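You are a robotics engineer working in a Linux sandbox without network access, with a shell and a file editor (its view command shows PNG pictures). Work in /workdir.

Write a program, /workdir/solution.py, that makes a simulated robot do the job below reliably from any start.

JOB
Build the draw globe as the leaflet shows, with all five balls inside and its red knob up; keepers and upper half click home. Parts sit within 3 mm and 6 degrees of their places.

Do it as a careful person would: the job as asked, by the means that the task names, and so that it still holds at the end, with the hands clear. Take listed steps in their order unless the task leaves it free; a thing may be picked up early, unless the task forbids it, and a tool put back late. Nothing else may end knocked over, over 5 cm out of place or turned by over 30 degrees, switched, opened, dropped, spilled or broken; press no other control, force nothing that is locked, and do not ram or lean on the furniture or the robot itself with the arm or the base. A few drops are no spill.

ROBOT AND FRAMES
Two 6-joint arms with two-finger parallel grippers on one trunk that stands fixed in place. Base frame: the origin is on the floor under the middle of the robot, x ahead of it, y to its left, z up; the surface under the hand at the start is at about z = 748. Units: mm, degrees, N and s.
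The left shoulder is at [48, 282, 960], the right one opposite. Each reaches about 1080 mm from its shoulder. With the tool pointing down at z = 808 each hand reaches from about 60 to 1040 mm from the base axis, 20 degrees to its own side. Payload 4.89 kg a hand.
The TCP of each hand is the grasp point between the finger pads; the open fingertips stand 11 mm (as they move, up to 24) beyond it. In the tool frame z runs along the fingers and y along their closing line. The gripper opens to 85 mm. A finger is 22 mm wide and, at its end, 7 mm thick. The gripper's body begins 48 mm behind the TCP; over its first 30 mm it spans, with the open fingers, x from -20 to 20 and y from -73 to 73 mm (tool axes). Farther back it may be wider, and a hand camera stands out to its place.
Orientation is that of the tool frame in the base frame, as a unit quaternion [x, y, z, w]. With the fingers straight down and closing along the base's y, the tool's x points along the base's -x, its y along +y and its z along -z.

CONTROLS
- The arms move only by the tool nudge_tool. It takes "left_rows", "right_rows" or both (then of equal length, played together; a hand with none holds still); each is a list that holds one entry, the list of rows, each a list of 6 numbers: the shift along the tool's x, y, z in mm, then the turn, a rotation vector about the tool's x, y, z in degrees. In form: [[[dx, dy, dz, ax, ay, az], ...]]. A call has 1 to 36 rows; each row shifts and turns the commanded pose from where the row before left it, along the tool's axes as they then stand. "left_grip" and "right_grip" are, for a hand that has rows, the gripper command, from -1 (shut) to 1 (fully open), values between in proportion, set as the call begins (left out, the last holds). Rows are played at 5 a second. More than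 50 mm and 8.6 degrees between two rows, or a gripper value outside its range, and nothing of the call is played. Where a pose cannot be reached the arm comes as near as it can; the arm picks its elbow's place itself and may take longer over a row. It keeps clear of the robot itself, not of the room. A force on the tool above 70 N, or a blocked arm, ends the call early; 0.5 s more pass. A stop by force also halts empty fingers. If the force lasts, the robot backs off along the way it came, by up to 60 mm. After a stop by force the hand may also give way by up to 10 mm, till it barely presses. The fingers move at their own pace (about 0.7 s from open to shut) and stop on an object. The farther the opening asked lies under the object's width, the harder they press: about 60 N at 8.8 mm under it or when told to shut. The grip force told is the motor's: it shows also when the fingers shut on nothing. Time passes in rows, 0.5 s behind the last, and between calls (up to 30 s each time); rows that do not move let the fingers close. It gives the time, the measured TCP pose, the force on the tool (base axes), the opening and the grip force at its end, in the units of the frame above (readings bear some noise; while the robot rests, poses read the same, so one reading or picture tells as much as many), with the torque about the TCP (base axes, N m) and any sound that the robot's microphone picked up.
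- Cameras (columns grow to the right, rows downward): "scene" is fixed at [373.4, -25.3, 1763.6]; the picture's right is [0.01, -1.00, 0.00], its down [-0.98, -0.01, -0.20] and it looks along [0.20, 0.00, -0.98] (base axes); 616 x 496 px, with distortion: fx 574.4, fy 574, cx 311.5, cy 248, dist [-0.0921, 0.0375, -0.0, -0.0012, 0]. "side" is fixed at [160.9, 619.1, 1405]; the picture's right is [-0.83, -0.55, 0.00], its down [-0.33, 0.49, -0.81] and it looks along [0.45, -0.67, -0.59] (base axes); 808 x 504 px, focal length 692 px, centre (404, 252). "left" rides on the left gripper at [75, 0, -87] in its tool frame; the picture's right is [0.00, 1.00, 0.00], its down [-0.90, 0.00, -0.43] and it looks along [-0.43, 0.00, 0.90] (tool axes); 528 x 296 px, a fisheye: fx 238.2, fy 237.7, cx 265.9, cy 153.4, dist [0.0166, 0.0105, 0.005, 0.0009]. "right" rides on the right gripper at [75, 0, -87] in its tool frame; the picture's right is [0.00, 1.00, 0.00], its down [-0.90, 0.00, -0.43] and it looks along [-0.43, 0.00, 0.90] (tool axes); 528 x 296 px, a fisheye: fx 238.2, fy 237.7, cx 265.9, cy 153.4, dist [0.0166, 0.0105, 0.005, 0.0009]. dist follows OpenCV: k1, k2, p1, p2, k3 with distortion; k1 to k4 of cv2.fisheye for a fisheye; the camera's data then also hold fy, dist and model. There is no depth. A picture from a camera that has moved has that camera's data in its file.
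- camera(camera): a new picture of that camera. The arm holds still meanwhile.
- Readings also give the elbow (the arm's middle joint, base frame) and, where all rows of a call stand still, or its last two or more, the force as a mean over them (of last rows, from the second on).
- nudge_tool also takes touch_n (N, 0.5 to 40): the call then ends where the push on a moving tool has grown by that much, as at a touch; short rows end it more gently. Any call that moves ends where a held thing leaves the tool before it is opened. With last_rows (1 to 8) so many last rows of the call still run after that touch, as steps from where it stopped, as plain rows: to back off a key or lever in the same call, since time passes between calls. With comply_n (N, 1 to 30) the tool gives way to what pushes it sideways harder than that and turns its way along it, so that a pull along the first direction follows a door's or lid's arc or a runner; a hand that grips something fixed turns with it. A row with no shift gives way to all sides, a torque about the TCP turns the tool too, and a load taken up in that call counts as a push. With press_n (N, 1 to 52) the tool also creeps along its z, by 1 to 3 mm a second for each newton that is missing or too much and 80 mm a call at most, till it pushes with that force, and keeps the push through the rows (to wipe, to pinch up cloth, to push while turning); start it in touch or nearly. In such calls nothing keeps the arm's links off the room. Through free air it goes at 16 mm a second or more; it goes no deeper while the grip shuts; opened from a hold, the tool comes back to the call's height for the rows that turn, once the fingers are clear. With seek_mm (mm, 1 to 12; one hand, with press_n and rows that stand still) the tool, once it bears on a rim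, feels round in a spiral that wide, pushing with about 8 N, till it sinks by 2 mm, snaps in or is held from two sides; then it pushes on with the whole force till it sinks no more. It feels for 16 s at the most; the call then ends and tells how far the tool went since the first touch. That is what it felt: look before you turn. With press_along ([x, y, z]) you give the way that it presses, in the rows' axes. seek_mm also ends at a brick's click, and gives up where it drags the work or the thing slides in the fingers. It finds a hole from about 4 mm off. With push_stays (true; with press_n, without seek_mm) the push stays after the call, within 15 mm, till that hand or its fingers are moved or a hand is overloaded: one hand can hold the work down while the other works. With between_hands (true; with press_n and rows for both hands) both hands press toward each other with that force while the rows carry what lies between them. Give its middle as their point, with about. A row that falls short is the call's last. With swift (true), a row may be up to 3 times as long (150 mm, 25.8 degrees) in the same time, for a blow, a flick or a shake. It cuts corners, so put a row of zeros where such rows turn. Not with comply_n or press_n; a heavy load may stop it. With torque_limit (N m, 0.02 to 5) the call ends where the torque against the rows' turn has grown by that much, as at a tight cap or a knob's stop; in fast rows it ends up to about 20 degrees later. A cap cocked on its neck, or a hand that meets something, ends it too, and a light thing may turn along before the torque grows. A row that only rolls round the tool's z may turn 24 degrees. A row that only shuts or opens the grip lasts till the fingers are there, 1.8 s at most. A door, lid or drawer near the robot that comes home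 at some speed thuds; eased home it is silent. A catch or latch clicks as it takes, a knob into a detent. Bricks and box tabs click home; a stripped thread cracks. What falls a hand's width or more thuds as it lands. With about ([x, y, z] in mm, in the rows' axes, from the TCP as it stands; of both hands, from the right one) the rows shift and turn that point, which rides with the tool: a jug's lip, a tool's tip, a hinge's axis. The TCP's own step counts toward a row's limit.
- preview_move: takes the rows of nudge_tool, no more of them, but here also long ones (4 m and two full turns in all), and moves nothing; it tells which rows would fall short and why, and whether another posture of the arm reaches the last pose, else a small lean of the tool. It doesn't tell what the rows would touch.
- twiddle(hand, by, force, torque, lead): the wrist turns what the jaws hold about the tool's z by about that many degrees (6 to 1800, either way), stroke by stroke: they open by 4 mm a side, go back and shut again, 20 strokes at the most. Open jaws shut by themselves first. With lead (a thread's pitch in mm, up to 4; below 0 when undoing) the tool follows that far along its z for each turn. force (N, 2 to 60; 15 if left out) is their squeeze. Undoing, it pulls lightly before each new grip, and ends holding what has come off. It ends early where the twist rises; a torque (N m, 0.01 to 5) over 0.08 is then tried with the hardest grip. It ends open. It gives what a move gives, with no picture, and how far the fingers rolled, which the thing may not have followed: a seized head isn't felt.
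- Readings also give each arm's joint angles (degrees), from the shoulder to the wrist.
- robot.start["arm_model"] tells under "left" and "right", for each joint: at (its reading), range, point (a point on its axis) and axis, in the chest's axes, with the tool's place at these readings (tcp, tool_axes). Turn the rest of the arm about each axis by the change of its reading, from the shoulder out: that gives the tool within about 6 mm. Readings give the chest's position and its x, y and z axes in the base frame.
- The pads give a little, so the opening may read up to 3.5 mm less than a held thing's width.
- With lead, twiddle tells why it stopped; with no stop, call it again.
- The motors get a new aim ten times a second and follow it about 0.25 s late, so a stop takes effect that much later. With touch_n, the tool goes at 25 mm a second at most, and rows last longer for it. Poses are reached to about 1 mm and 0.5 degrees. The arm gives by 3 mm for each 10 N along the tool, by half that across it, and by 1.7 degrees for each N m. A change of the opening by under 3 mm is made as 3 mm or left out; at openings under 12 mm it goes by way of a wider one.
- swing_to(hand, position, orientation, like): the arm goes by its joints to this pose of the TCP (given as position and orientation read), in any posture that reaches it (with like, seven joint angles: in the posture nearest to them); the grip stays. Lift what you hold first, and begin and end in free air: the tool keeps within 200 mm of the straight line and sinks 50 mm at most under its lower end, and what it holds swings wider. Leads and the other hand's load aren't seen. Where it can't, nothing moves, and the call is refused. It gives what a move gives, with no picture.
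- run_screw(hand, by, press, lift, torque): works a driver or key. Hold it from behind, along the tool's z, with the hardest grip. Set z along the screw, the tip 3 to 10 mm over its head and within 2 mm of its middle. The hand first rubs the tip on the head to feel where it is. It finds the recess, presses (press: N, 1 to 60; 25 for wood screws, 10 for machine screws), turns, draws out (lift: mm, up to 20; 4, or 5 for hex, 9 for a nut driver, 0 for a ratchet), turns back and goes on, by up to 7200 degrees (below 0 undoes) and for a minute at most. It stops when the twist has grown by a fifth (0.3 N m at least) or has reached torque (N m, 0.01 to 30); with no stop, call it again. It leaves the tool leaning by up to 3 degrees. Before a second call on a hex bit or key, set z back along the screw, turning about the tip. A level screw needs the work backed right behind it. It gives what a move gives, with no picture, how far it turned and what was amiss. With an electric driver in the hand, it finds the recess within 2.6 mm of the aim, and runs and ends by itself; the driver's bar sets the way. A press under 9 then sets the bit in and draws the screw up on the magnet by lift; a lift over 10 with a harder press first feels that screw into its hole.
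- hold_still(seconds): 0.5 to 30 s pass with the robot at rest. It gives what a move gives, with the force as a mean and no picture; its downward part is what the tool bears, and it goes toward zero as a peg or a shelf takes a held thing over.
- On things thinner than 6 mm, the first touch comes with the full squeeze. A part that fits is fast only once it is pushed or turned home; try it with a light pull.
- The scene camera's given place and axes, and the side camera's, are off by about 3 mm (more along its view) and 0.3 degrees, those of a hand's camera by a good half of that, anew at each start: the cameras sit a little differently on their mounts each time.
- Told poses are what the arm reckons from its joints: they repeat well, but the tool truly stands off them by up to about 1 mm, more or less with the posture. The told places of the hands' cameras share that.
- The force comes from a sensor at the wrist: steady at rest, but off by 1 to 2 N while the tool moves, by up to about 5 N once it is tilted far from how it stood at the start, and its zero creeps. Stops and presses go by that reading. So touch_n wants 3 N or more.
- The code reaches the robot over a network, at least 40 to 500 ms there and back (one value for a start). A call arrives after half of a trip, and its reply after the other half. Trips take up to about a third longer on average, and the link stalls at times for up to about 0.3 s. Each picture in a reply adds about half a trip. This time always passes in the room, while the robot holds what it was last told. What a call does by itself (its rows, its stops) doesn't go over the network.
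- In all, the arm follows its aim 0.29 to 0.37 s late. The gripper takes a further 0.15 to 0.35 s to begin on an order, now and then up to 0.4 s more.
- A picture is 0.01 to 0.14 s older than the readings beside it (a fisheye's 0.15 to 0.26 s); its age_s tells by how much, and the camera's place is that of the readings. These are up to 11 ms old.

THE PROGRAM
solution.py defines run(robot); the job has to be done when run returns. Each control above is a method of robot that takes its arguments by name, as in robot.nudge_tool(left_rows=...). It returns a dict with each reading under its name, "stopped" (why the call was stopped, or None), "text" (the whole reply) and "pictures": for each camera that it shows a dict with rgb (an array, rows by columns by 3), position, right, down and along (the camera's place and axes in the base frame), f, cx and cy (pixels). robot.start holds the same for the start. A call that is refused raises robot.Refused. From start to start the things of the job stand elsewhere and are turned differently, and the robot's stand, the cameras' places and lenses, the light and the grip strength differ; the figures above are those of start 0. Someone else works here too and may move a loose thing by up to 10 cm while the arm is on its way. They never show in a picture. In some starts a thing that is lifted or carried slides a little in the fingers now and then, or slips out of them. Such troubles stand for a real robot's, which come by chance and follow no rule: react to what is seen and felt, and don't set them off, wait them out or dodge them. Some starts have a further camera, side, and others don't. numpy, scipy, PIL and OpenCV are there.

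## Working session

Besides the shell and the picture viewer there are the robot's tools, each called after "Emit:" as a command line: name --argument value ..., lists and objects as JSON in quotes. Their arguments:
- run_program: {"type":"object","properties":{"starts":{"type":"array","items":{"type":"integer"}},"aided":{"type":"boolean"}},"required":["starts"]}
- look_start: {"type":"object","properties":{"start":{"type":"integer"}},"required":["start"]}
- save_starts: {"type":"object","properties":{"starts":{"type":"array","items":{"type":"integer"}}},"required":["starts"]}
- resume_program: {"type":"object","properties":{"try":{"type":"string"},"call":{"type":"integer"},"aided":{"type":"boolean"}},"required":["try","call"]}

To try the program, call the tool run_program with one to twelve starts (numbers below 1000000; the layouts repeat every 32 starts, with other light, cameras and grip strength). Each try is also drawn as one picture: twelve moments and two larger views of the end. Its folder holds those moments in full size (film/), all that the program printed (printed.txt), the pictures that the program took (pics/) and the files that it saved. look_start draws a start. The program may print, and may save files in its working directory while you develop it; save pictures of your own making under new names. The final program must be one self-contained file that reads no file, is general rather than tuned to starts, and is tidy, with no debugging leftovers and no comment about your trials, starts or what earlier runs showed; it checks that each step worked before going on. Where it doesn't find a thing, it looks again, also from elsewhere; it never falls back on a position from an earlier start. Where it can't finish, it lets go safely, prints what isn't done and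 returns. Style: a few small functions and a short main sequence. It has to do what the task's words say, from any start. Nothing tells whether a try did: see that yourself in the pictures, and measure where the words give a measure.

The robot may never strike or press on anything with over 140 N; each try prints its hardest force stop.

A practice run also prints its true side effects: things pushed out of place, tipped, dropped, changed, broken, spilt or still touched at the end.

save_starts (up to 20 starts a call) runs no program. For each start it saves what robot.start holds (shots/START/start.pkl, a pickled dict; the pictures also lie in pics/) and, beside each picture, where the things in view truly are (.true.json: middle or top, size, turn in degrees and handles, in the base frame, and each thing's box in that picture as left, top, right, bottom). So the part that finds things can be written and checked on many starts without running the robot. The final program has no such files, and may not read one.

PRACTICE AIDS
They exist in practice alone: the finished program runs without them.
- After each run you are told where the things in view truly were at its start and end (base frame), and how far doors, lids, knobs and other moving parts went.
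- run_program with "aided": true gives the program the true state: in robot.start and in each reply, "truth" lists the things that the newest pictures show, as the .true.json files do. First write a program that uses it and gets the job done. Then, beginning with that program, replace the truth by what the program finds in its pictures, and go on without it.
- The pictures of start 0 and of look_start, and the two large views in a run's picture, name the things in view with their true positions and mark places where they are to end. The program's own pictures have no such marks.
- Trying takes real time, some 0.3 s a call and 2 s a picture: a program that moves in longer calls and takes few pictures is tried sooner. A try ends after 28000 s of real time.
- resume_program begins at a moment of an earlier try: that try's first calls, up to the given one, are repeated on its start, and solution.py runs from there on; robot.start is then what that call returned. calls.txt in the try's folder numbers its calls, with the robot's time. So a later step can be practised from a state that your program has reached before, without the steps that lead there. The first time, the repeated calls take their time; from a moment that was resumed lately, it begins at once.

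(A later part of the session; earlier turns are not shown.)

```bash
cd /workdir && ls && wc -l src/*.py exp/*.py && cat build.sh
```

```text
__pycache__
build.sh
common.py
crop.py
dev.py
exp
meas.py
mock.py
mont.py
pics
runs
shots
solution.py
src
start0
t1.py
t2.py
v
  177 src/a_geometry.py
  138 src/b_models.py
  113 src/c_vision.py
  157 src/e_arm.py
   38 src/f_plan.py
   30 exp/collect.py
   38 exp/e1.py
   40 exp/e2.py
   37 exp/e3.py
   41 exp/e4.py
   35 exp/e5.py
   24 exp/e6.py
   94 exp/util.py
  962 total
#!/bin/sh
# usage: build.sh [snippet ...]   (snippets from exp/ are appended)
cd /workdir
cat src/*.py > solution.py
for f in "$@"; do cat exp/$f.py >> solution.py; done
python -c "import ast;ast.parse(open('/workdir/solution.py').read())" && wc -l solution.py
```

```bash
cd /workdir && cat src/a_geometry.py src/b_models.py
```

```text
"""Builds the draw globe: finds each part with the hand cameras, plans a grasp and fits it."""
import collections
import functools
import itertools

import cv2
import numpy as np
from scipy import ndimage
from scipy.spatial.transform import Rotation

X, Y, Z = np.eye(3)
inv = np.linalg.inv


# ------------------------------------------------------------------ poses and solids

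def pose(at=(0, 0, 0), turn=(0, 0, 0)):
    """A 4x4 pose from a place (mm) and a rotation vector (degrees)."""
    matrix = np.eye(4)
    matrix[:3, :3] = Rotation.from_rotvec(turn, degrees=True).as_matrix()
    matrix[:3, 3] = at
    return matrix


def turned(axis, degrees):
    return pose(turn=axis * degrees)


def turn_of(matrix):
    return Rotation.from_matrix(matrix[:3, :3]).as_rotvec(degrees=True)


def nudged(where, values):
    """The pose shifted by three values and turned about its origin by three, in the base's axes."""
    return pose(where[:3, 3] + values[:3], values[3:6]) @ pose(-where[:3, 3]) @ where


def carry(frame, points):
    return points @ frame[:3, :3].T + frame[:3, 3]


def length(vectors):
    return np.sqrt(np.einsum('...i,...i->...', vectors, vectors))


def unit(vectors):
    return vectors / np.maximum(length(vectors), 1e-9)[..., None]


def box(x, y, z, frame=np.eye(4)):
    """A block; each extent is a (low, high) pair or a width about the middle."""
    spans = np.array([s if np.ndim(s) else (-s / 2, s / 2) for s in (x, y, z)], float)
    return 'box', frame @ pose(spans.mean(1)), np.diff(spans)[:, 0] / 2


def rod(radius, span, frame=np.eye(4)):
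    """A cylinder along the frame's z."""
    return ('rod',) + box(2 * radius, 2 * radius, span, frame)[1:]


def ball(radius, at=(0, 0, 0)):
    return 'ball', pose(at), np.full(3, float(radius))


def solid_distance(solid, points):
    kind, frame, half = solid
    local = (points - frame[:3, 3]) @ frame[:3, :3]
    if kind == 'ball':
        return length(local) - half[0]
    if kind == 'rod':
        local[..., 0] = local[..., 1] = length(local[..., :2])
    over = np.abs(local) - half
    inside = np.minimum(np.maximum(np.maximum(over[..., 0], over[..., 1]), over[..., 2]), 0)
    return length(np.maximum(over[..., kind == 'rod':], 0)) + inside


def solid_edges(solid, step):
    """Points on a solid's edges: rows of place, tangent and the two faces' normals."""
    kind, frame, half = solid
    rows = []
    if kind == 'box':
        for (t, a, b), i, j in itertools.product([(X, Y, Z), (Y, Z, X), (Z, X, Y)], (-1, 1), (-1, 1)):
            count = max(2, round(2 * half @ t / step))
            rows += [[(t * ((2 * k + 1) / count - 1) + i * a + j * b) * half, t, i * a, j * b]
                     for k in range(count)]
    if kind == 'rod':
        for angle, i in itertools.product(np.arange(0, 2 * np.pi, step / half[0]), (-1, 1)):
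            out = X * np.cos(angle) + Y * np.sin(angle)
            rows.append([(out + i * Z) * half, np.cross(Z, out), out, i * Z])
    rows = np.reshape(rows, (-1, 4, 3)) @ frame[:3, :3].T
    rows[:, 0] += frame[:3, 3]
    return rows


def solid_skin(solid, step):
    """Points on a solid's curved faces: rows of place and normal."""
    kind, frame, half = solid
    rows = np.zeros((0, 2, 3))
    if kind == 'rod':
        count = max(2, round(2 * half[2] / step))
        angle, height = np.meshgrid(np.arange(36) * np.pi / 18, (2 * np.arange(count) + 1) / count - 1)
        out = np.stack([np.cos(angle), np.sin(angle), 0 * angle], -1).reshape(-1, 3)
        rows = np.stack([(out + height.reshape(-1, 1) * Z) * half, out], 1)
    if kind == 'ball':
        height = np.linspace(-1, 1, 400)
        angle, across = np.arange(400) * 2.39996, np.sqrt(1 - height ** 2)
        out = np.stack([across * np.cos(angle), across * np.sin(angle), height], 1)
        rows = np.stack([out * half, out], 1)
    rows = rows @ frame[:3, :3].T
    rows[:, 0] += frame[:3, 3]
    return rows


class Shape:
    """Solids less holes. `marks` only add edges; `bulk` only takes up room (glass, margins)."""

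    def __init__(self, solids, holes=(), marks=(), bulk=(), step=3.0):
        self.solids, self.holes, self.bulk = list(solids), list(holes), list(bulk)
        self.marks, self.step = list(marks), step
        corners = np.array(list(itertools.product((-1, 1), repeat=3)))
        corners = np.vstack([carry(frame, corners * half) for _, frame, half in self.solids + self.bulk])
        self.bounds = box(*zip(corners.min(0), corners.max(0)))

    def distance(self, points, with_bulk=False):
        solids = self.solids + self.bulk * with_bulk
        result = np.min([solid_distance(s, points) for s in solids], 0, initial=1e4)
        for hole in self.holes:
            result = np.maximum(result, -solid_distance(hole, points))
        return result

    def surface(self, step):
        """Points all over the outside, about `step` apart."""
        points = []
        for kind, frame, half in self.solids + self.bulk:
            grid = itertools.product(*[np.linspace(-1, 1, max(2, round(2 * h / step) + 1)) for h in half])
            cube = np.array([p for p in grid if np.abs(p).max() == 1])
            rounded = slice({'box': 0, 'rod': 2, 'ball': 3}[kind])
            cube[:, rounded] = unit(cube[:, rounded]) * np.abs(cube[:, rounded]).max(1, keepdims=True, initial=0)
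            points.append(carry(frame, cube * half))
        points = np.vstack(points)
        return points[np.abs(self.distance(points, True)) < 0.05]

    def creases(self):
        rows = np.vstack([solid_edges(s, self.step) for s in self.solids + self.holes])
        filled = sum(self.distance(rows[:, 0] + 0.1 * (i * rows[:, 2] + j * rows[:, 3])) < 0
                     for i in (-1, 1) for j in (-1, 1))
        marked = [solid_edges(s, self.step) for s in self.marks]
        return np.vstack([rows[filled % 2 == 1]] + marked)[:, :2]

    def skin(self):
        rows = np.vstack([solid_skin(s, self.step) for s in self.solids])
        return rows[np.abs(self.distance(rows[:, 0])) < 0.05]


class Thing:
    """A shape at a pose; `doubt` is by how many mm it may really stand out beyond that."""

    def __init__(self, shape, where, doubt=1.0):
        self.shape, self.pose, self.doubt = shape, where, doubt

    def distance(self, points, with_bulk=False, reach=40):
        """Distance from the thing; beyond `reach` that from its bounding box will do."""
        local = carry(inv(self.pose), points)
        result = solid_distance(self.shape.bounds, local)
        near = result < reach
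        if near.any():
            result[near] = self.shape.distance(local[near], with_bulk)
        return result


def distance(things, points, with_bulk=False):
    result = np.full(points.shape[:-1], 1e4)
    for thing in things:
        result = np.minimum(result, thing.distance(points, with_bulk))
    return result


# ------------------------------------------------------------------ the hand

CAMERA_MOUNT = pose((75, 0, -87), -25.5 * Y) @ turned(Z, 90)
ALONG_X = turned(Y, 90)
DOWN = turned(Y, 180)


def fingertip(gap):
    """How far the fingertips stand beyond the TCP at this opening."""
    return np.sqrt(57.5 ** 2 - (gap / 2 - 5.5) ** 2) - 33


def finger_solids(gap):
    """The two pads, and the links behind them."""
    tip, pad = fingertip(gap), gap / 2
    sides = np.eye(4), turned(Z, 180)
    pads = [box(22, (pad, pad + 7.5), (tip - 37.5, tip), side) for side in sides]
    links = [box(width, (pad + inner, pad + outer), (tip - back, tip - front), side) for side in sides
             for width, inner, outer, back, front in
             [(15, 7, 15, 37.5, 10), (28, 2, 24, 48, 36), (40, 0, 31, 85, 44)]]
    return pads, links


PALM = [rod(38, (-150, -63)), box(40, 60, (-70, -48))]
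CAMERA_BODY = [box(44, 36, (-40, 3), CAMERA_MOUNT), box((30, 80), 24, (-125, -100))]


@functools.cache
def gripper_shape(gap):
    pads, links = finger_solids(gap)
    return Shape(pads + links + PALM)


@functools.cache
def gripper_points(gap):
    """Points on the hand, each with the extra room that it wants: rows of x, y, z, room."""
    pads, links = finger_solids(gap)
    rows = []
    for solids, step, room in (pads, 3.5, 0), (links, 8, 2), (PALM + CAMERA_BODY, 14, 8):
        points = Shape(solids).surface(step)
        rows.append(np.c_[points, np.full(len(points), room)])
    return np.vstack(rows)


# ------------------------------------------------------------------ the bench and the kit

def socket(x, y, size, foot, top):
    """The four walls of a holder."""
    (long, wide), at, wall = size, pose((x, y, 0)), 4.3
    return [wall_box for side in (at, at @ turned(Z, 180)) for wall_box in
            (box((long / 2 - wall, long / 2), wide, (foot, top), side),
             box(long - 2 * wall, (wide / 2 - wall, wide / 2), (foot, top), side))]


TABLE_HEIGHT = 740
BENCH = Shape(
    [box((-165, 135), (125, 290), (0, 8)), box((-165, 135), (-295, -125), (0, 8)),
     box((-160, -100), 60, (0, 4)), *socket(-130, 0, (55, 27), 4, 16),
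     *socket(-45, 190, (33, 25), 8, 26), *socket(-45, 255, (33, 25), 8, 26),
     *socket(-120, 190, (20, 24.5), 8, 16), *socket(-120, 255, (20, 24.5), 8, 16)],
    bulk=[rod(22, (8, 15), pose((65, 208, 0)))]
    + [rod(8, (8, 16), pose((x, y, 0))) for x, y in
       [(-125, -155), (-125, -210), (-125, -265), (-70, -183), (-70, -237)]],
    step=6)
TABLE = Shape([box((-207, 600), 2400, (-60, 0))])
LEAFLET = Shape([box((0, 200), (-1000, 265), (0, 308), pose((150, 0, 0), 30 * Y))])
SHIRTS = Shape([box((-142, 66), (366, 600), (0, 62))])
OTHER_KIT = Shape([box((-165, 135), (-1000, -360), (0, 8)), rod(27, (8, 35), pose((-60, -410, 0))),
                   box((-145, -115), (-500, -395), (8, 26)), rod(25, (8, 60), pose((65, -445, 0))),
                   rod(55, (45, 114), pose((65, -445, 0))), box((48, 82), (-540, -350), (105, 115))])

BASE = Shape([box(190, 110, (0, 24))],
             [box((x - 7.6, x + 7.6), 23.4, (6, 24)) for x in (-73, 73)], step=4)
UPRIGHT = Shape([box(14, 34, (18, 117.8)), box(14, 22, (0, 18))], [box(14, 10, (100, 117.8))])
KEEPER = Shape([box(16, 34, 12), box(13.4, 9, (-14.5, -6))], step=2)
WHEEL = Shape([rod(21.6, 16, ALONG_X)], marks=[box(16, 15.6, 15.6)], step=2)
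BALL = Shape([ball(7.5)])
LOWER_HALF = Shape(
    [rod(54, 13.6), rod(6.8, 129, ALONG_X), rod(4, 166, ALONG_X),
     box((82.5, 100), 8, 8), box((-100, -82.5), 8, 8)],
    [rod(47, 13.6), ball(47), box(110, 110, (6.8, 60))],
    marks=[rod(19, (-44.6, -44.5))], bulk=[ball(50), rod(18, (-56, -47))])
UPPER_HALF = Shape([rod(54, (7, 12)), rod(46, (0, 7)), rod(12, (55, 73))],
                   [rod(43, (0, 12)), box(110, 110, (-60, 0))], bulk=[ball(50, (0, 0, 7))])


def spins(axis, step):
    return [turned(axis, angle) for angle in range(0, 360, step)]


class Kind:
    """A kind of part. `twins` are the turns that leave it the same; `pinches` are frames whose
    y is a line along which the fingers may close on it, each with the part's width there."""

    def __init__(self, name, count, shape, twins, pinches, angles, depths, offsets=(0,)):
        self.name, self.count, self.shape, self.twins = name, count, shape, twins
        self.choices = pinches, angles, depths, offsets

    def grips(self):
        """The TCP's poses on the part, the widths there, and the shares of the best contact."""
        pad = np.array(list(itertools.product(np.linspace(-10, 10, 11), (-0.5, 0.5), np.arange(-31, 0, 1.5))))
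        found = []
        for (frame, width), angle, depth, offset in itertools.product(*self.choices):
            tip = frame @ DOWN @ turned(Y, angle) @ pose((offset, 0, depth))
            contact = (self.shape.distance(carry(tip, pad * (1, width, 1))) < 0.8).sum()
            for flip in spins(Z, 180):
                grip = tip @ pose(-fingertip(width) * Z) @ flip
                if self.shape.distance(carry(grip, gripper_points(width + 8)[::3, :3]), True).min() > 1:
                    found.append((grip, width, contact))
        grips, widths, contacts = map(np.array, zip(*found))
        return grips, widths, contacts / contacts.max()


class Part(Thing):
    def __init__(self, kind, where):
        super().__init__(kind.shape, where, doubt=3)
        self.kind, self.fitted = kind, False


HALF_TURNS = spins(Z, 180)
ALL_ROUND = range(-165, 181, 15)
UPRIGHTS = Kind('upright', 2, UPRIGHT, HALF_TURNS,
                [(pose(z * Z, yaw * Z), width) for z in (65, 100) for yaw, width in ((0, 34), (90, 14))],
                ALL_ROUND, (0, 4, 8, 15))
KEEPERS = Kind('keeper', 2, KEEPER, HALF_TURNS, [(np.eye(4), 34), (turned(Z, 90), 16)],
               ALL_ROUND, (-2.5, -1.5, -0.5, 1, 3, 5), (-3, 0, 3))
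WHEELS = Kind('hand wheel', 1, WHEEL, [a @ b for a in spins(X, 90) for b in HALF_TURNS],
              [(spin, 43) for spin in spins(X, 15)[:12]], ALL_ROUND, (-1, 2, 6, 10), (-4, 0, 4))
BALLS = Kind('ball', 5, BALL, spins(Z, 45), [(spin, 15) for spin in spins(Z, 15)[:12]],
             (-45, -30, -15, 0, 15, 30, 45), (2, 3.5, 5), (-8, -5, 0, 5, 8))
LOWER_HALVES = Kind('lower half', 1, LOWER_HALF, HALF_TURNS,
                    [(turned(Z, side + yaw) @ pose(51 * Y), 8) for side in (0, 180) for yaw in (-40, -20, 0, 20, 40)],
                    (-15, 0, 15), (2, 4))
UPPER_HALVES = Kind('upper half', 1, UPPER_HALF, spins(Z, 30),
                    [(spin @ pose(66 * Z), 24) for spin in spins(Z, 15)[:12]], (-15, 0, 15), (4, 7))
```

```bash
cd /workdir && cat src/c_vision.py src/e_arm.py src/f_plan.py
```

```text
# ------------------------------------------------------------------ pictures

class View:
    """A hand camera's picture, with the hand's own fingers as they stood in it."""

    def __init__(self, picture, mount, gap):
        told = np.eye(4)
        told[:3] = np.stack([picture[key] for key in ('right', 'down', 'along', 'position')], 1)
        self.tool = told @ inv(CAMERA_MOUNT)
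        self.mount = mount
        self.hand = Thing(gripper_shape(round(gap)), self.tool)
        self.focal = np.array([picture['f'], picture['fy']])
        self.centre = np.array([picture['cx'], picture['cy']])
        self.lens = np.array(picture['dist'])
        self.rgb = cv2.GaussianBlur(picture['rgb'].astype(np.float32), (0, 0), 0.6)
        light = cv2.GaussianBlur((picture['rgb'].astype(np.float32) / 255 + 0.1) ** GAMMA, (0, 0), 0.6)
        across, down = (cv2.Scharr(light, -1, dx, 1 - dx, scale=1 / 32) for dx in (1, 0))
        faint = (EDGE_CONTRAST * GAMMA * cv2.GaussianBlur(light, (0, 0), 2)) ** 2
        self.tensor = np.stack([across * across, across * down, down * down, faint], -1).mean(2)

    @property
    def camera(self):
        return self.tool @ self.mount

    def pixels(self, local):
        """Where points given in the camera's frame appear."""
        aside = length(local[..., :2]) + 1e-9
        angle = np.arctan2(aside, local[..., 2])
        bent = angle * (1 + np.polyval([*self.lens[::-1], 0], angle ** 2))
        return local[..., :2] * (bent / aside)[..., None] * self.focal + self.centre

    def project(self, points):
        return self.pixels(carry(inv(self.camera), points))

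    def within(self, pixels):
        size = np.array(self.rgb.shape[1::-1])
        return ((pixels > 2) & (pixels < size - 3)).all(-1) & (length(pixels - self.centre) < 262)

    def sees(self, points, things):
        """Which points lie in the picture with none of the things, nor the hand, before them."""
        seen = self.within(self.project(points))
        rays = self.camera[:3, 3] - points
        depth, rays = length(rays) - 25, unit(rays)
        gone = np.full(len(points), 0.7)
        for _ in range(40):
            active = np.flatnonzero(seen & (gone < depth))
            if not len(active):
                break
            room = distance([self.hand, *things], points[active] + gone[active, None] * rays[active])
            seen[active] = room > -0.02
            gone[active] += np.maximum(room, 0.3 * gone[active].clip(max=12))
        return seen

    def outline(self, thing, others=()):
        """The thing's edges that show here, as places and tangents in its own frame."""
        eye = carry(inv(thing.pose), self.camera[:3, 3])
        skin = thing.shape.skin
        rays = unit(eye - skin[:, 0])
        rim = np.abs((rays * skin[:, 1]).sum(1)) < 0.087
        rims = np.stack([skin[rim, 0] + 0.05 * skin[rim, 1], np.cross(skin[rim, 1], rays[rim])], 1)
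        edges = np.vstack([thing.shape.creases, rims])
        edges = edges[np.abs((unit(eye - edges[:, 0]) * edges[:, 1]).sum(1)) < 0.97]
        return edges[self.sees(carry(thing.pose, edges[:, 0]), [thing, *others])]

    def nearest_edges(self, spots, normals, spread):
        """How far along each normal the picture's edge lies (pixels), and how sure that is."""
        steps = np.arange(-np.ceil(5 * spread) - 1, np.ceil(5 * spread) + 2) / 2
        line = (spots[:, None] + steps[:, None] * normals[:, None]).astype(np.float32)
        tensor = cv2.remap(self.tensor, line, None, cv2.INTER_CUBIC)
        nx, ny = normals.T[..., None]
        facing = (tensor[..., 0] * nx * nx + 2 * tensor[..., 1] * nx * ny + tensor[..., 2] * ny * ny).clip(1e-9)
        total = np.maximum(tensor[..., 0] + tensor[..., 2], facing)
        slope = np.sqrt(facing)
        before, here, after = slope[:, :-2], slope[:, 1:-1], slope[:, 2:]
        peak = (here > before) & (here >= after)
        offset = steps[1:-1] + peak * 0.25 * (before - after) / np.minimum(before - 2 * here + after, -1e-9)
        strength = (facing / (total + tensor[..., 3]))[:, 1:-1] ** 3
        weight = peak * strength * np.exp(-0.5 * (offset / spread) ** 2)
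        vote = weight * np.sqrt(here)
        return (vote * offset).sum(1) / (vote.sum(1) + 1e-9), weight.max(1)


EDGE_CONTRAST = 0.015
GAMMA = 2.2


def image_normals(view, placing, edges):
    """Pixels of the edges under a thing-to-camera placing, and the normals to them there."""
    spots = view.pixels(carry(placing, edges[:, 0]))
    along = unit(view.pixels(carry(placing, edges[:, 0] + 0.1 * edges[:, 1])) - spots)
    return spots, along[:, ::-1] * (1, -1)


def match_edges(sightings, slack, spreads):
    """Least-squares fit of parameters, each held near zero by its slack, to the pictures' edges.

    A sighting is (view, edges, placing), where placing(parameters) leads into the camera's frame.
    """
    values, nudges = np.zeros(len(slack)), 0.01 * np.eye(len(slack))
    for spread in spreads:
        normal_matrix = np.diag(np.array(slack, float) ** -2)
        pull = -normal_matrix @ values
        for view, edges, placing in sightings:
            spots, normals = image_normals(view, placing(values), edges)
            offsets, weights = view.nearest_edges(spots, normals, spread)
            moved = view.pixels(np.array([carry(placing(values + n), edges[:, 0]) for n in nudges]))
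            rates = ((moved - spots) * normals).sum(-1) / 0.01
            normal_matrix += rates * weights @ rates.T
            pull += rates @ (weights * offsets)
        values += np.linalg.solve(normal_matrix, pull)
    return values


# ------------------------------------------------------------------ the arms

class Trouble(Exception):
    """A step that did not go as planned."""


def blend(start, goal, spin, step):
    """Poses on the straight way to `goal`, going round by `spin` degrees about the tool's z."""
    swing = turn_of(inv(start) @ goal @ turned(Z, -spin))
    shift = goal[:3, 3] - start[:3, 3]
    count = int(max(length(shift) / step, (length(swing) + abs(spin)) / 7.5)) + 1
    return [pose(t * shift) @ start @ pose(turn=t * swing) @ turned(Z, t * spin)
            for t in np.arange(1, count + 1) / count]


class Arm:
    """One arm: where it can reach, what room it takes up, and its calls to the robot."""

    def __init__(self, robot, name):
        self.robot, self.name = robot, name
        self.side = 1 if name == 'left' else -1
        self.mount, self.load, self.hold = CAMERA_MOUNT, None, None
        self.reading, self.bias = robot.start, np.zeros(3)
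        self.note(robot.start['pictures'][name])

        model = robot.start['arm_model'][name]
        points, sideways = np.array(model['point']), np.array(model['axis'][1])
        in_plane = points - np.outer(points @ sideways, sideways)
        self.shoulder = points[0] + robot.start['chest position']
        self.offsets = (points[[3, 4, 5]] - points[0]) @ sideways
        self.upper_arm, self.forearm = length(in_plane[3] - in_plane[1]), length(in_plane[4] - in_plane[3])
        self.hand = abs((points[5] - model['tcp']) @ model['axis'][6])
        self.wrist = length(np.cross(points[5] - model['tcp'], model['axis'][6]))

    @property
    def gap(self):
        return self.reading[f'{self.name}_finger_gap']

    @property
    def force(self):
        return np.array(self.reading[f'{self.name}_contact_force'])

    @property
    def measured(self):
        turn = Rotation.from_quat(self.reading[f'{self.name}_orientation']).as_rotvec(degrees=True)
        return pose(self.reading[f'{self.name}_position'] + self.bias, turn)

    def note(self, picture):
        """A picture's place tells the tool's pose more finely than the readings do."""
        view = View(picture, self.mount, self.gap)
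        self.bias = self.bias + 0.5 * (view.tool[:3, 3] - self.measured[:3, 3])
        self.tool = view.tool
        return view

    def look(self):
        return self.note(self.robot.camera(camera=self.name)['pictures'][self.name])

    def posture(self, tools):
        """For tool poses: reachable or not, the last joint's angle, and the joints' places."""
        axis, centre = tools[:, :3, 2], tools[:, :3, 3] - self.hand * tools[:, :3, 2]
        out = centre - self.shoulder
        radius = np.maximum(length(out[:, :2]), 140)
        heading = np.arctan2(out[:, 1], out[:, 0]) - np.arcsin(self.offsets[2] / radius)
        ahead = np.outer(np.cos(heading), X) + np.outer(np.sin(heading), Y)
        sideways = np.cross(Z, ahead)
        link = np.cross(axis, sideways)
        slant, link = length(link), unit(link)
        twist = np.degrees(np.arctan2((np.cross(link, -tools[:, :3, 0]) * axis).sum(1),
                                      (link * -tools[:, :3, 0]).sum(1)))
        wrist = centre - self.wrist * link
        reach = wrist - self.offsets[2] * sideways - self.shoulder
        span = length(reach)
        along = (self.upper_arm ** 2 - self.forearm ** 2 + span ** 2) / (2 * span)
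        rise = np.sqrt((self.upper_arm ** 2 - along ** 2).clip(0))
        elbow = self.shoulder + along[:, None] * unit(reach) + rise[:, None] * np.cross(unit(reach), sideways)
        reachable = ((span < 0.975 * (self.upper_arm + self.forearm)) & (span > 240) & (radius > 260)
                     & (np.abs(twist) < 165) & (slant > 0.3) & ((link * ahead).sum(1) > -0.2))
        chain = [elbow + self.offsets[0] * sideways, self.shoulder + reach + self.offsets[1] * sideways,
                 wrist, centre, centre + 65 * axis]
        return reachable, twist, np.stack(chain, 1)

    def strain(self, tools):
        """How awkward tool poses are: far tilted, far twisted or out of reach."""
        reachable, twist, _ = self.posture(tools)
        tilt = np.degrees(np.arccos(-tools[:, 2, 2].clip(-1, 1)))
        return np.where(reachable & (tilt < 85), (tilt / 45) ** 2 / 2 + (tilt / 60) ** 6 + (twist / 155) ** 8, np.inf)

    def risk(self, tools, things, gap=None, load=()):
        """For each tool pose: 0 with arm, hand and load far from the things, 1 at a touch."""
        tools = np.reshape(tools, (-1, 4, 4))
        reachable, _, chain = self.posture(tools)
        shares = np.linspace(0, 1, 5)[:, None, None, None]
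        links = chain[:, :-1] * shares + chain[:, 1:] * (1 - shares)
        points = np.vstack([gripper_points(round(self.gap if gap is None else gap)), *[(*p, 0) for p in load]])
        placed = points[:, :3] @ tools[:, :3, :3].transpose(0, 2, 1) + tools[:, None, :3, 3]
        total = np.where(reachable, 0.0, 100.0)
        for thing in things:
            room = (thing.distance(links, True, reach=110) - 70).min((0, 2))
            near = reachable & ((thing.distance(placed[:, ::40], reach=-1e9).min(1)) < 70)
            room[near] = np.minimum(room[near], (thing.distance(placed[near], True) - points[:, 3]).min(1))
            total += np.where(room > 0, np.exp(-room.clip(0) / thing.doubt), 1 - room)
        return total

    def way(self, start, goal, step):
        twists = self.posture(np.array([start, goal]))[1]
        return blend(start, goal, twists[1] - twists[0], step)

    def play(self, tools, settle=2, gap=None, **options):
        """Runs through the poses; tells whether it got through without being stopped."""
        steps = [inv(a) @ b for a, b in zip([self.tool, *tools], tools)]
        rows = [[*map(float, step[:3, 3]), *map(float, turn_of(step))] for step in steps] + [[0.0] * 6] * settle
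        if gap is not None:
            options[f'{self.name}_grip'] = float(np.clip(gap / 42.5 - 1, -1, 1))
        for first in range(0, len(rows), 36):
            self.reading = self.robot.nudge_tool(**{f'{self.name}_rows': [rows[first:first + 36]]}, **options)
            if self.reading['stopped']:
                break
        self.tool = [self.tool, *tools][-1]
        error = inv(self.tool) @ self.measured
        if self.reading['stopped'] or 'press_n' in options or max(length(error[:3, 3]), length(turn_of(error))) > 1.5:
            self.tool = self.measured
        if self.load:
            self.load.pose = self.tool @ self.hold
        return not self.reading['stopped']

    def move(self, goal, step=30, **options):
        return self.play(self.way(self.tool, goal, step), **options)

    def shift(self, offset, step=15, **options):
        return self.move(pose(offset) @ self.tool, step, **options)

    def set_gap(self, gap):
        self.play([], settle=1, gap=gap)

    def route(self, goal, things, overhead):
        """A way to `goal` clear of the things: straight if short, else up, across and down."""
        start = self.tool
        load = carry(self.hold, self.load.shape.surface(8)) if self.load else ()
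        far = length(goal[:3, 3] - start[:3, 3]) > 130
        allowed = 0.05 + 1.2 * self.risk([start, goal], things, load=load).max()
        best = np.inf, None
        for height in [0, *np.arange(max(start[2, 3], goal[2, 3]), 1200, 25)]:
            corners = [start, *[pose(Z * max(0, height - end[2, 3])) @ end for end in (start, goal)], goal]
            legs = list(zip(corners, corners[1:]))
            risk = self.risk([tool for leg in legs for tool in self.way(*leg, 12)], things, load=load).max()
            if far:
                risk += self.risk([corners[1], *self.way(*legs[1], 40)], [overhead], load=load).max()
            if risk < best[0]:
                up, across, down = [self.way(*leg, 40) for leg in legs]
                best = risk, up + up[-1:] + across + across[-1:] + down if height else across
            if risk < allowed:
                break
        if best[0] > allowed + 0.5:
            raise Trouble(f'the {self.name} arm has no clear way')
        return best[1]


# ------------------------------------------------------------------ choosing a grasp

Grasp = collections.namedtuple('Grasp', 'cost arm grip width seat')
PLAY = 10


def way_in(tool):
    """Upward, as nearly as the space between the pads allows."""
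    return unit(Z - tool[:3, 1] * tool[2, 1])


def best_grasp(arm, part, seats, entry, things):
    """The safest grip that takes the part from where it lies to one of the seats."""
    grips, widths, contacts = part.kind.grips
    seats = np.array([seat @ twin for seat in seats for twin in part.kind.twins])
    picks, places = part.pose @ grips, seats[:, None] @ grips
    at_seat = arm.strain(places.reshape(-1, 4, 4)).reshape(len(seats), -1)
    at_part = arm.strain(picks) + 4 * (1 - contacts)
    lowest = picks[:, 2, 3] + picks[:, 2, 2] * fingertip(widths) - 11 * np.abs(picks[:, 2, 0])
    at_part[lowest < TABLE_HEIGHT + 0.5] = np.inf
    best = Grasp(np.inf, arm, None, None, None)
    for i in np.argsort(at_part + at_seat.min(0)):
        if at_part[i] + at_seat[:, i].min() >= min(best.cost, 100):
            break
        descent = [pose(way_in(picks[i]) * rise) @ picks[i] for rise in (0, 10, 25, 50)]
        cost = at_part[i] + 10 * max(arm.risk(descent, things, widths[i] + PLAY).max(),
                                     arm.risk(picks[i], things, widths[i])[0])
        for j in np.argsort(at_seat[:, i]):
            if cost + at_seat[j, i] >= min(best.cost, 100):
                break
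            descent = [pose(offset) @ places[j, i] for offset in (0 * Z, 15 * entry, 35 * entry, 35 * Z)]
            total = cost + at_seat[j, i] + 10 * max(arm.risk(descent, things, widths[i]).max(),
                                                    arm.risk(descent, things, widths[i] + PLAY).max())
            if total < best.cost:
                best = Grasp(total, arm, grips[i], widths[i], seats[j])
    return best
```

```bash
cd /workdir && cat exp/util.py exp/collect.py common.py dev.py mock.py
```

```text
# ---- experiment helpers
import pickle, time
np.set_printoptions(precision=1, suppress=True, linewidth=200)

def shifted(where, values):
    return pose(where[:3, 3] + values[:3], values[3:6]) @ pose(-where[:3, 3]) @ where

def refine0(thing, views, others=(), slack=(5, 5, 1, .1, .1, 5), spreads=((3, 3, 2, 1.5), (1, 1, .7, .7))):
    for sp in spreads:
        s = [(v, v.outline(thing, others), lambda x, v=v: inv(v.camera) @ shifted(thing.pose, x)) for v in views]
        thing.pose = shifted(thing.pose, match_edges([q for q in s if len(q[1])], slack, sp))
    return thing

def calib0(arm, views, things):
    for sp in (3, 3, 2, 2), (1.5, 1, 1), (.7, .7, .7):
        s = [(v, v.outline(t, [o for o in things if o is not t]),
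              lambda x, v=v, t=t, i=i: inv(v.camera @ pose(x[:3], x[3:6])) @ shifted(t.pose, x[6 + 6 * i:]))
             for v in views for i, t in enumerate(things)]
        x = match_edges([q for q in s if len(q[1])], (1.5, 1.5, 1.5, .3, .3, .3) + (3, 3, .3, .01, .01, 2) * len(things), sp)
        arm.mount = arm.mount @ pose(x[:3], x[3:6])
        for v in views: v.mount = arm.mount
        for i, t in enumerate(things): t.pose = shifted(t.pose, x[6 + 6 * i:])
    print('mount', arm.mount[:3, 3] - CAMERA_MOUNT[:3, 3], np.round(turn_of(inv(CAMERA_MOUNT) @ arm.mount), 2).tolist())

def ps(T): return f'{T[:3,3]} {turn_of(T)}'
def rep(arm, tag):
    arm.reading['stopped'] = arm.reading['stopped'] and arm.reading['stopped'][:60]
    r = arm.reading; n = arm.name
    print(f"[{tag}] t={r['t']:.1f} pos={arm.tool[:3,3]} F={arm.force} T={np.round(r[n+'_ft_torque'],2).tolist()} gap={arm.gap:.1f} gf={r[n+'_gripper_force']:.0f} stop={r['stopped']}",
          {k: v for k, v in r.items() if not k.startswith(('left', 'right', 'chest', 'stopped')) and k not in ('t', 'stopped', 'text', 'pictures', 'truth')})
def down(at, yaw=0, tilt=0):
    return pose(at, Z * yaw) @ DOWN @ turned(Y, tilt)
def gaze(point, dist, yaw, tilt=0):
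    return down(point, yaw, tilt) @ pose(turn=turn_of(CAMERA_MOUNT)) @ pose(-dist * Z) @ inv(CAMERA_MOUNT)
def go(arm, goal, height=None, **k):
    t = arm.tool
    if height is None: return arm.move(goal, **k)
    a, b = [pose(Z * max(0, height - e[2, 3])) @ e for e in (t, goal)]
    w = [arm.way(p, q, 35) for p, q in ((t, a), (a, b), (b, goal))]
    return arm.play(w[0] + w[0][-1:] + w[1] + w[1][-1:] + w[2], **k)
def tr(r, name): return [t for t in r.get('truth', []) if t['name'] == name]
def show(robot, *names):
    r = robot.camera(camera='side')
    for n in names:
        for t in tr(r, n): print('   truth', n, t['centre'], t['yaw'], t['tilt'], t['foot_top_z'])
def arms(robot):
    for n in 'left', 'right':
        if n not in robot.start['pictures']: robot.start['pictures'][n] = robot.camera(camera=n)['pictures'][n]
    L, R = Arm(robot, 'left'), Arm(robot, 'right')
    L.mount = CAMERA_MOUNT @ pose(inv(CAMERA_MOUNT)[:3, :3] @ [-1.2, -0.3, -0.1], (-0.18, 0.23, -0.09))
    return L, R
def sound(arm): print('   ', [l for l in arm.reading['text'].split('\n') if not l.startswith(('left_', 'right_', 'chest', 't: ', 'left joints', 'right joints'))])
def grip_pose(centre, closing_turn, angle, depth, width, off=0):
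    return pose(centre) @ closing_turn @ DOWN @ turned(Y, angle) @ pose((off, 0, depth - fingertip(width)))
def escore(thing, views, others=()):
    w = []
    for v in views:
        e = v.outline(thing, others)
        if len(e): w.append(v.nearest_edges(*image_normals(v, inv(v.camera) @ thing.pose, e), 0.8)[1])
    return np.concatenate(w).mean()
def find_keeper(at, V):
    c = [refine0(Thing(KEEPER, pose(at, yaw * Z) @ turned(Y, 90) @ pose(4.5 * Z)), V, [], (3, 3, .5, .1, .1, 15)) for yaw in range(0, 360, 20)]
    s = [escore(k, V) for k in c]; print(np.round(s, 2).tolist())
    return c[int(np.argmax(s))]
def world12():
    B = pose((640, 30, 740))
    fixed = [Thing(TABLE, B), Thing(BENCH, B), Thing(LEAFLET, B, 5), Thing(SHIRTS, B, 5), Thing(OTHER_KIT, B, 5)]
    base = Thing(BASE, pose((639.6, 29.6, 740), -89.9 * Z))
    ups = [Thing(UPRIGHT, base.pose @ pose((x, 0, 6.2))) for x in (-73, 73)]
    low = Thing(LOWER_HALF, base.pose @ pose((0, 0, 110)))
    over = Thing(Shape([box(2000, 2000, (0, 140))]), B, 3)
    return fixed, base, ups, low, over
def goto(arm, goal, things, over, **k): return arm.play(arm.route(goal, things, over), **k)
def survey_part(arm, at, things, over, yaws=(0, 70), d=270):
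    V = []
    for yaw in yaws:
        goto(arm, gaze(np.array(at), d, yaw), things, over); V.append(arm.look())
    return V
def take(arm, part, g, things, over, V, slack):
    pick = part.pose @ g.grip
    goto(arm, pose(45 * way_in(pick)) @ pick, things + [part], over, gap=g.width + PLAY); V.append(arm.look())
    refine0(part, V, things, slack); print('part', ps(part.pose), escore(part, V, things))
    arm.move(part.pose @ g.grip, 8, touch_n=8); rep(arm, 'at grip')
    arm.set_gap(0); rep(arm, 'shut'); v = arm.look()
    arm.load, arm.hold = part, inv(arm.tool) @ part.pose
    arm.shift(50 * Z); rep(arm, 'lifted'); v = arm.look(); inhand(arm, v, (1, 1, 1, 1, 1, 1))
def inhand(arm, v, slack):
    p = arm.load; p.pose = v.tool @ arm.hold; s0 = escore(p, [v])
    refine0(p, [v], [], slack, ((2, 1.5, 1, 1, .7, .7),)); new = inv(v.tool) @ p.pose
    print('hold change (tool axes)', new[:3, 3] - arm.hold[:3, 3], turn_of(new @ inv(arm.hold)), round(s0, 2), round(escore(p, [v]), 2)); arm.hold = new
def press(arm, f, along, n=6, **k):
    arm.play([], press_n=f, press_along=(inv(arm.tool)[:3, :3] @ along).tolist(), settle=n, **k); rep(arm, f'press {f}')

def viewpoint(arm, point, yaw, reach, things):
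    tools = np.array([gaze(point, reach + back, yaw + spin, tilt) for spin in range(-90, 91, 15) for tilt in (0, -15, 15) for back in (0, 30, 60)])
    cost = np.array([(spin / 45) ** 2 + abs(tilt) / 30 + back / 60 for spin in range(-90, 91, 15) for tilt in (0, -15, 15) for back in (0, 30, 60)])
    cost = cost + arm.strain(tools) + 30 * arm.risk(tools, things)
    return tools[np.argmin(cost)]

def run(robot):
    import sys; sys.path.insert(0, '/workdir')
    import os, common
    s = int(os.getcwd().split('start')[-1]); bx, by, byaw = common.bench_truth(s % 32)
    bt = [t for t in common.truth(s % 32) if t['name'] == 'draw globe base'][0]
    B = pose((bx, by, 740), byaw * Z)
    fixed = [Thing(TABLE, B), Thing(BENCH, B), Thing(LEAFLET, B, 5), Thing(SHIRTS, B, 5), Thing(OTHER_KIT, B, 5)]
    over = Thing(Shape([box(2000, 2000, (0, 140))]), B, 3)
    A = Arm(robot, 'left'), Arm(robot, 'right'); log = []
    def shot(a, tag): log.append((tag, a.name, robot.camera(camera=a.name)['pictures'][a.name], a.gap)); a.note(log[-1][2])
    for a in A:
        go(a, down((560, 260 * a.side, 1100)), 1100); shot(a, 'over')
    for a, o in (A[::-1], A):
        goto(o, down((480, 560 * o.side, 1120)), fixed, over)
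        k = 1 if byaw == 0 else -1
        for i, (x, y) in enumerate([(-90, 280), (50, 280), (50, 95), (-90, 95)]):
            p = carry(B, np.array([x, y * a.side * k, 0.]))
            goto(a, viewpoint(a, p, 20 * (-1) ** i, 300, fixed + [over]), fixed, over); shot(a, 'survey')
        base = pose((*bt['centre'][:2], 740), bt['yaw'] * Z)
        for side in -1, 1:
            p = carry(base, np.array([0, 55 * side, 12.]))
            goto(a, viewpoint(a, p, bt['yaw'] - 90 * side, 290, fixed + [over]), fixed, over); shot(a, 'base')
    pickle.dump(log, open('log.pkl', 'wb'))
import json,pickle,cv2,numpy as np
def truth(s):
    T={}
    for c in ['scene','left','right','side']:
        for t in json.load(open(f'/workdir/shots/{s}/pics/000_{c}.true.json'))['things']:
            T[(t['name'],tuple(t['centre']))]=t
    return [T[k] for k in sorted(T)]
def start(s): return pickle.load(open(f'/workdir/shots/{s}/start.pkl','rb'))
def bench_truth(s):
    T=truth(s); lo=[t for t in T if t['name']=='lower globe half'][0]
    fix={15:(640,80,0),18:(590,-20,0),30:(690,30,0)}
    if s%32 in fix: return fix[s%32]
    x,y=lo['centre'][:2]
    return (x-65,y-208,0) if lo['yaw']<0 else (x+65,y+208,180)
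import json,glob,os,cv2,numpy as np
def load(*names):
    g={}
    for n in names:
        f=glob.glob(f'/workdir/src/{n}*.py')[0]
        exec(compile(open(f).read(),f,'exec'),g)
    return g
def pic(path):
    p=json.load(open(path[:-4]+'.json')); p['rgb']=cv2.imread(path)[:,:,::-1].copy()
    for k in('position','right','down','along'): p[k]=np.array(p[k])
    return p
"""kinematic stand-in: python mock.py START  (runs solution.py, pictures are dummies)"""
import sys,os,copy,runpy,numpy as np,common
from scipy.spatial.transform import Rotation as Ro
class Mock:
    Refused=type('Refused',(Exception,),{})
    def __init__(s,n,g):
        s.start=common.start(n); s.r={k:v for k,v in s.start.items() if k!='pictures'}; s.g=g; s.calls=0; s.rows=0
        s.T={h:g['pose'](s.r[h+'_position'],Ro.from_quat(s.r[h+'_orientation']).as_rotvec(degrees=True)) for h in('left','right')}
    def nudge_tool(s,**k):
        s.calls+=1
        for h in s.T:
            for row in k.get(h+'_rows',[[]])[0]:
                assert np.linalg.norm(row[:3])<=50 and np.linalg.norm(row[3:])<=8.6,row
                s.T[h]=s.T[h]@s.g['pose'](row[:3],np.array(row[3:])); s.rows+=1
            s.r[h+'_position']=s.T[h][:3,3].tolist(); s.r[h+'_orientation']=Ro.from_matrix(s.T[h][:3,:3]).as_quat().tolist()
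            if h+'_grip' in k: s.r[h+'_finger_gap']=42.5*(k[h+'_grip']+1)
        return dict(s.r,stopped=None)
    def camera(s,camera):
        p=dict(s.start['pictures'][camera]); C=s.T[camera]@s.g['CAMERA_MOUNT']
        for i,k in enumerate(('right','down','along','position')): p[k]=C[:3,i]
        print('  look',camera,s.T[camera][:3,3].round(),s.T[camera][:3,2].round(2),s.T[camera][:3,0].round(2))
        return {'pictures':{camera:p}}
if __name__=='__main__':
    for n in map(int,sys.argv[1:]):
        d=f'/tmp/m_start{n}'; os.makedirs(d,exist_ok=True); os.chdir(d)
        g=runpy.run_path('/workdir/solution.py'); m=Mock(n,g); g['run'](m); print(n,'ok',m.calls,m.rows)
```

```bash
cd /workdir && ./build.sh util collect && ls runs | tail -20
```

```text
747 solution.py
007_start12
008_start12
009_start12
010_start12
011_start12
012_start12
013_start12
014_start12
015_start0
015_start1
015_start14
015_start16
015_start2
015_start3
015_start4
015_start5
015_start6
015_start7
015_start8
015_start9
```

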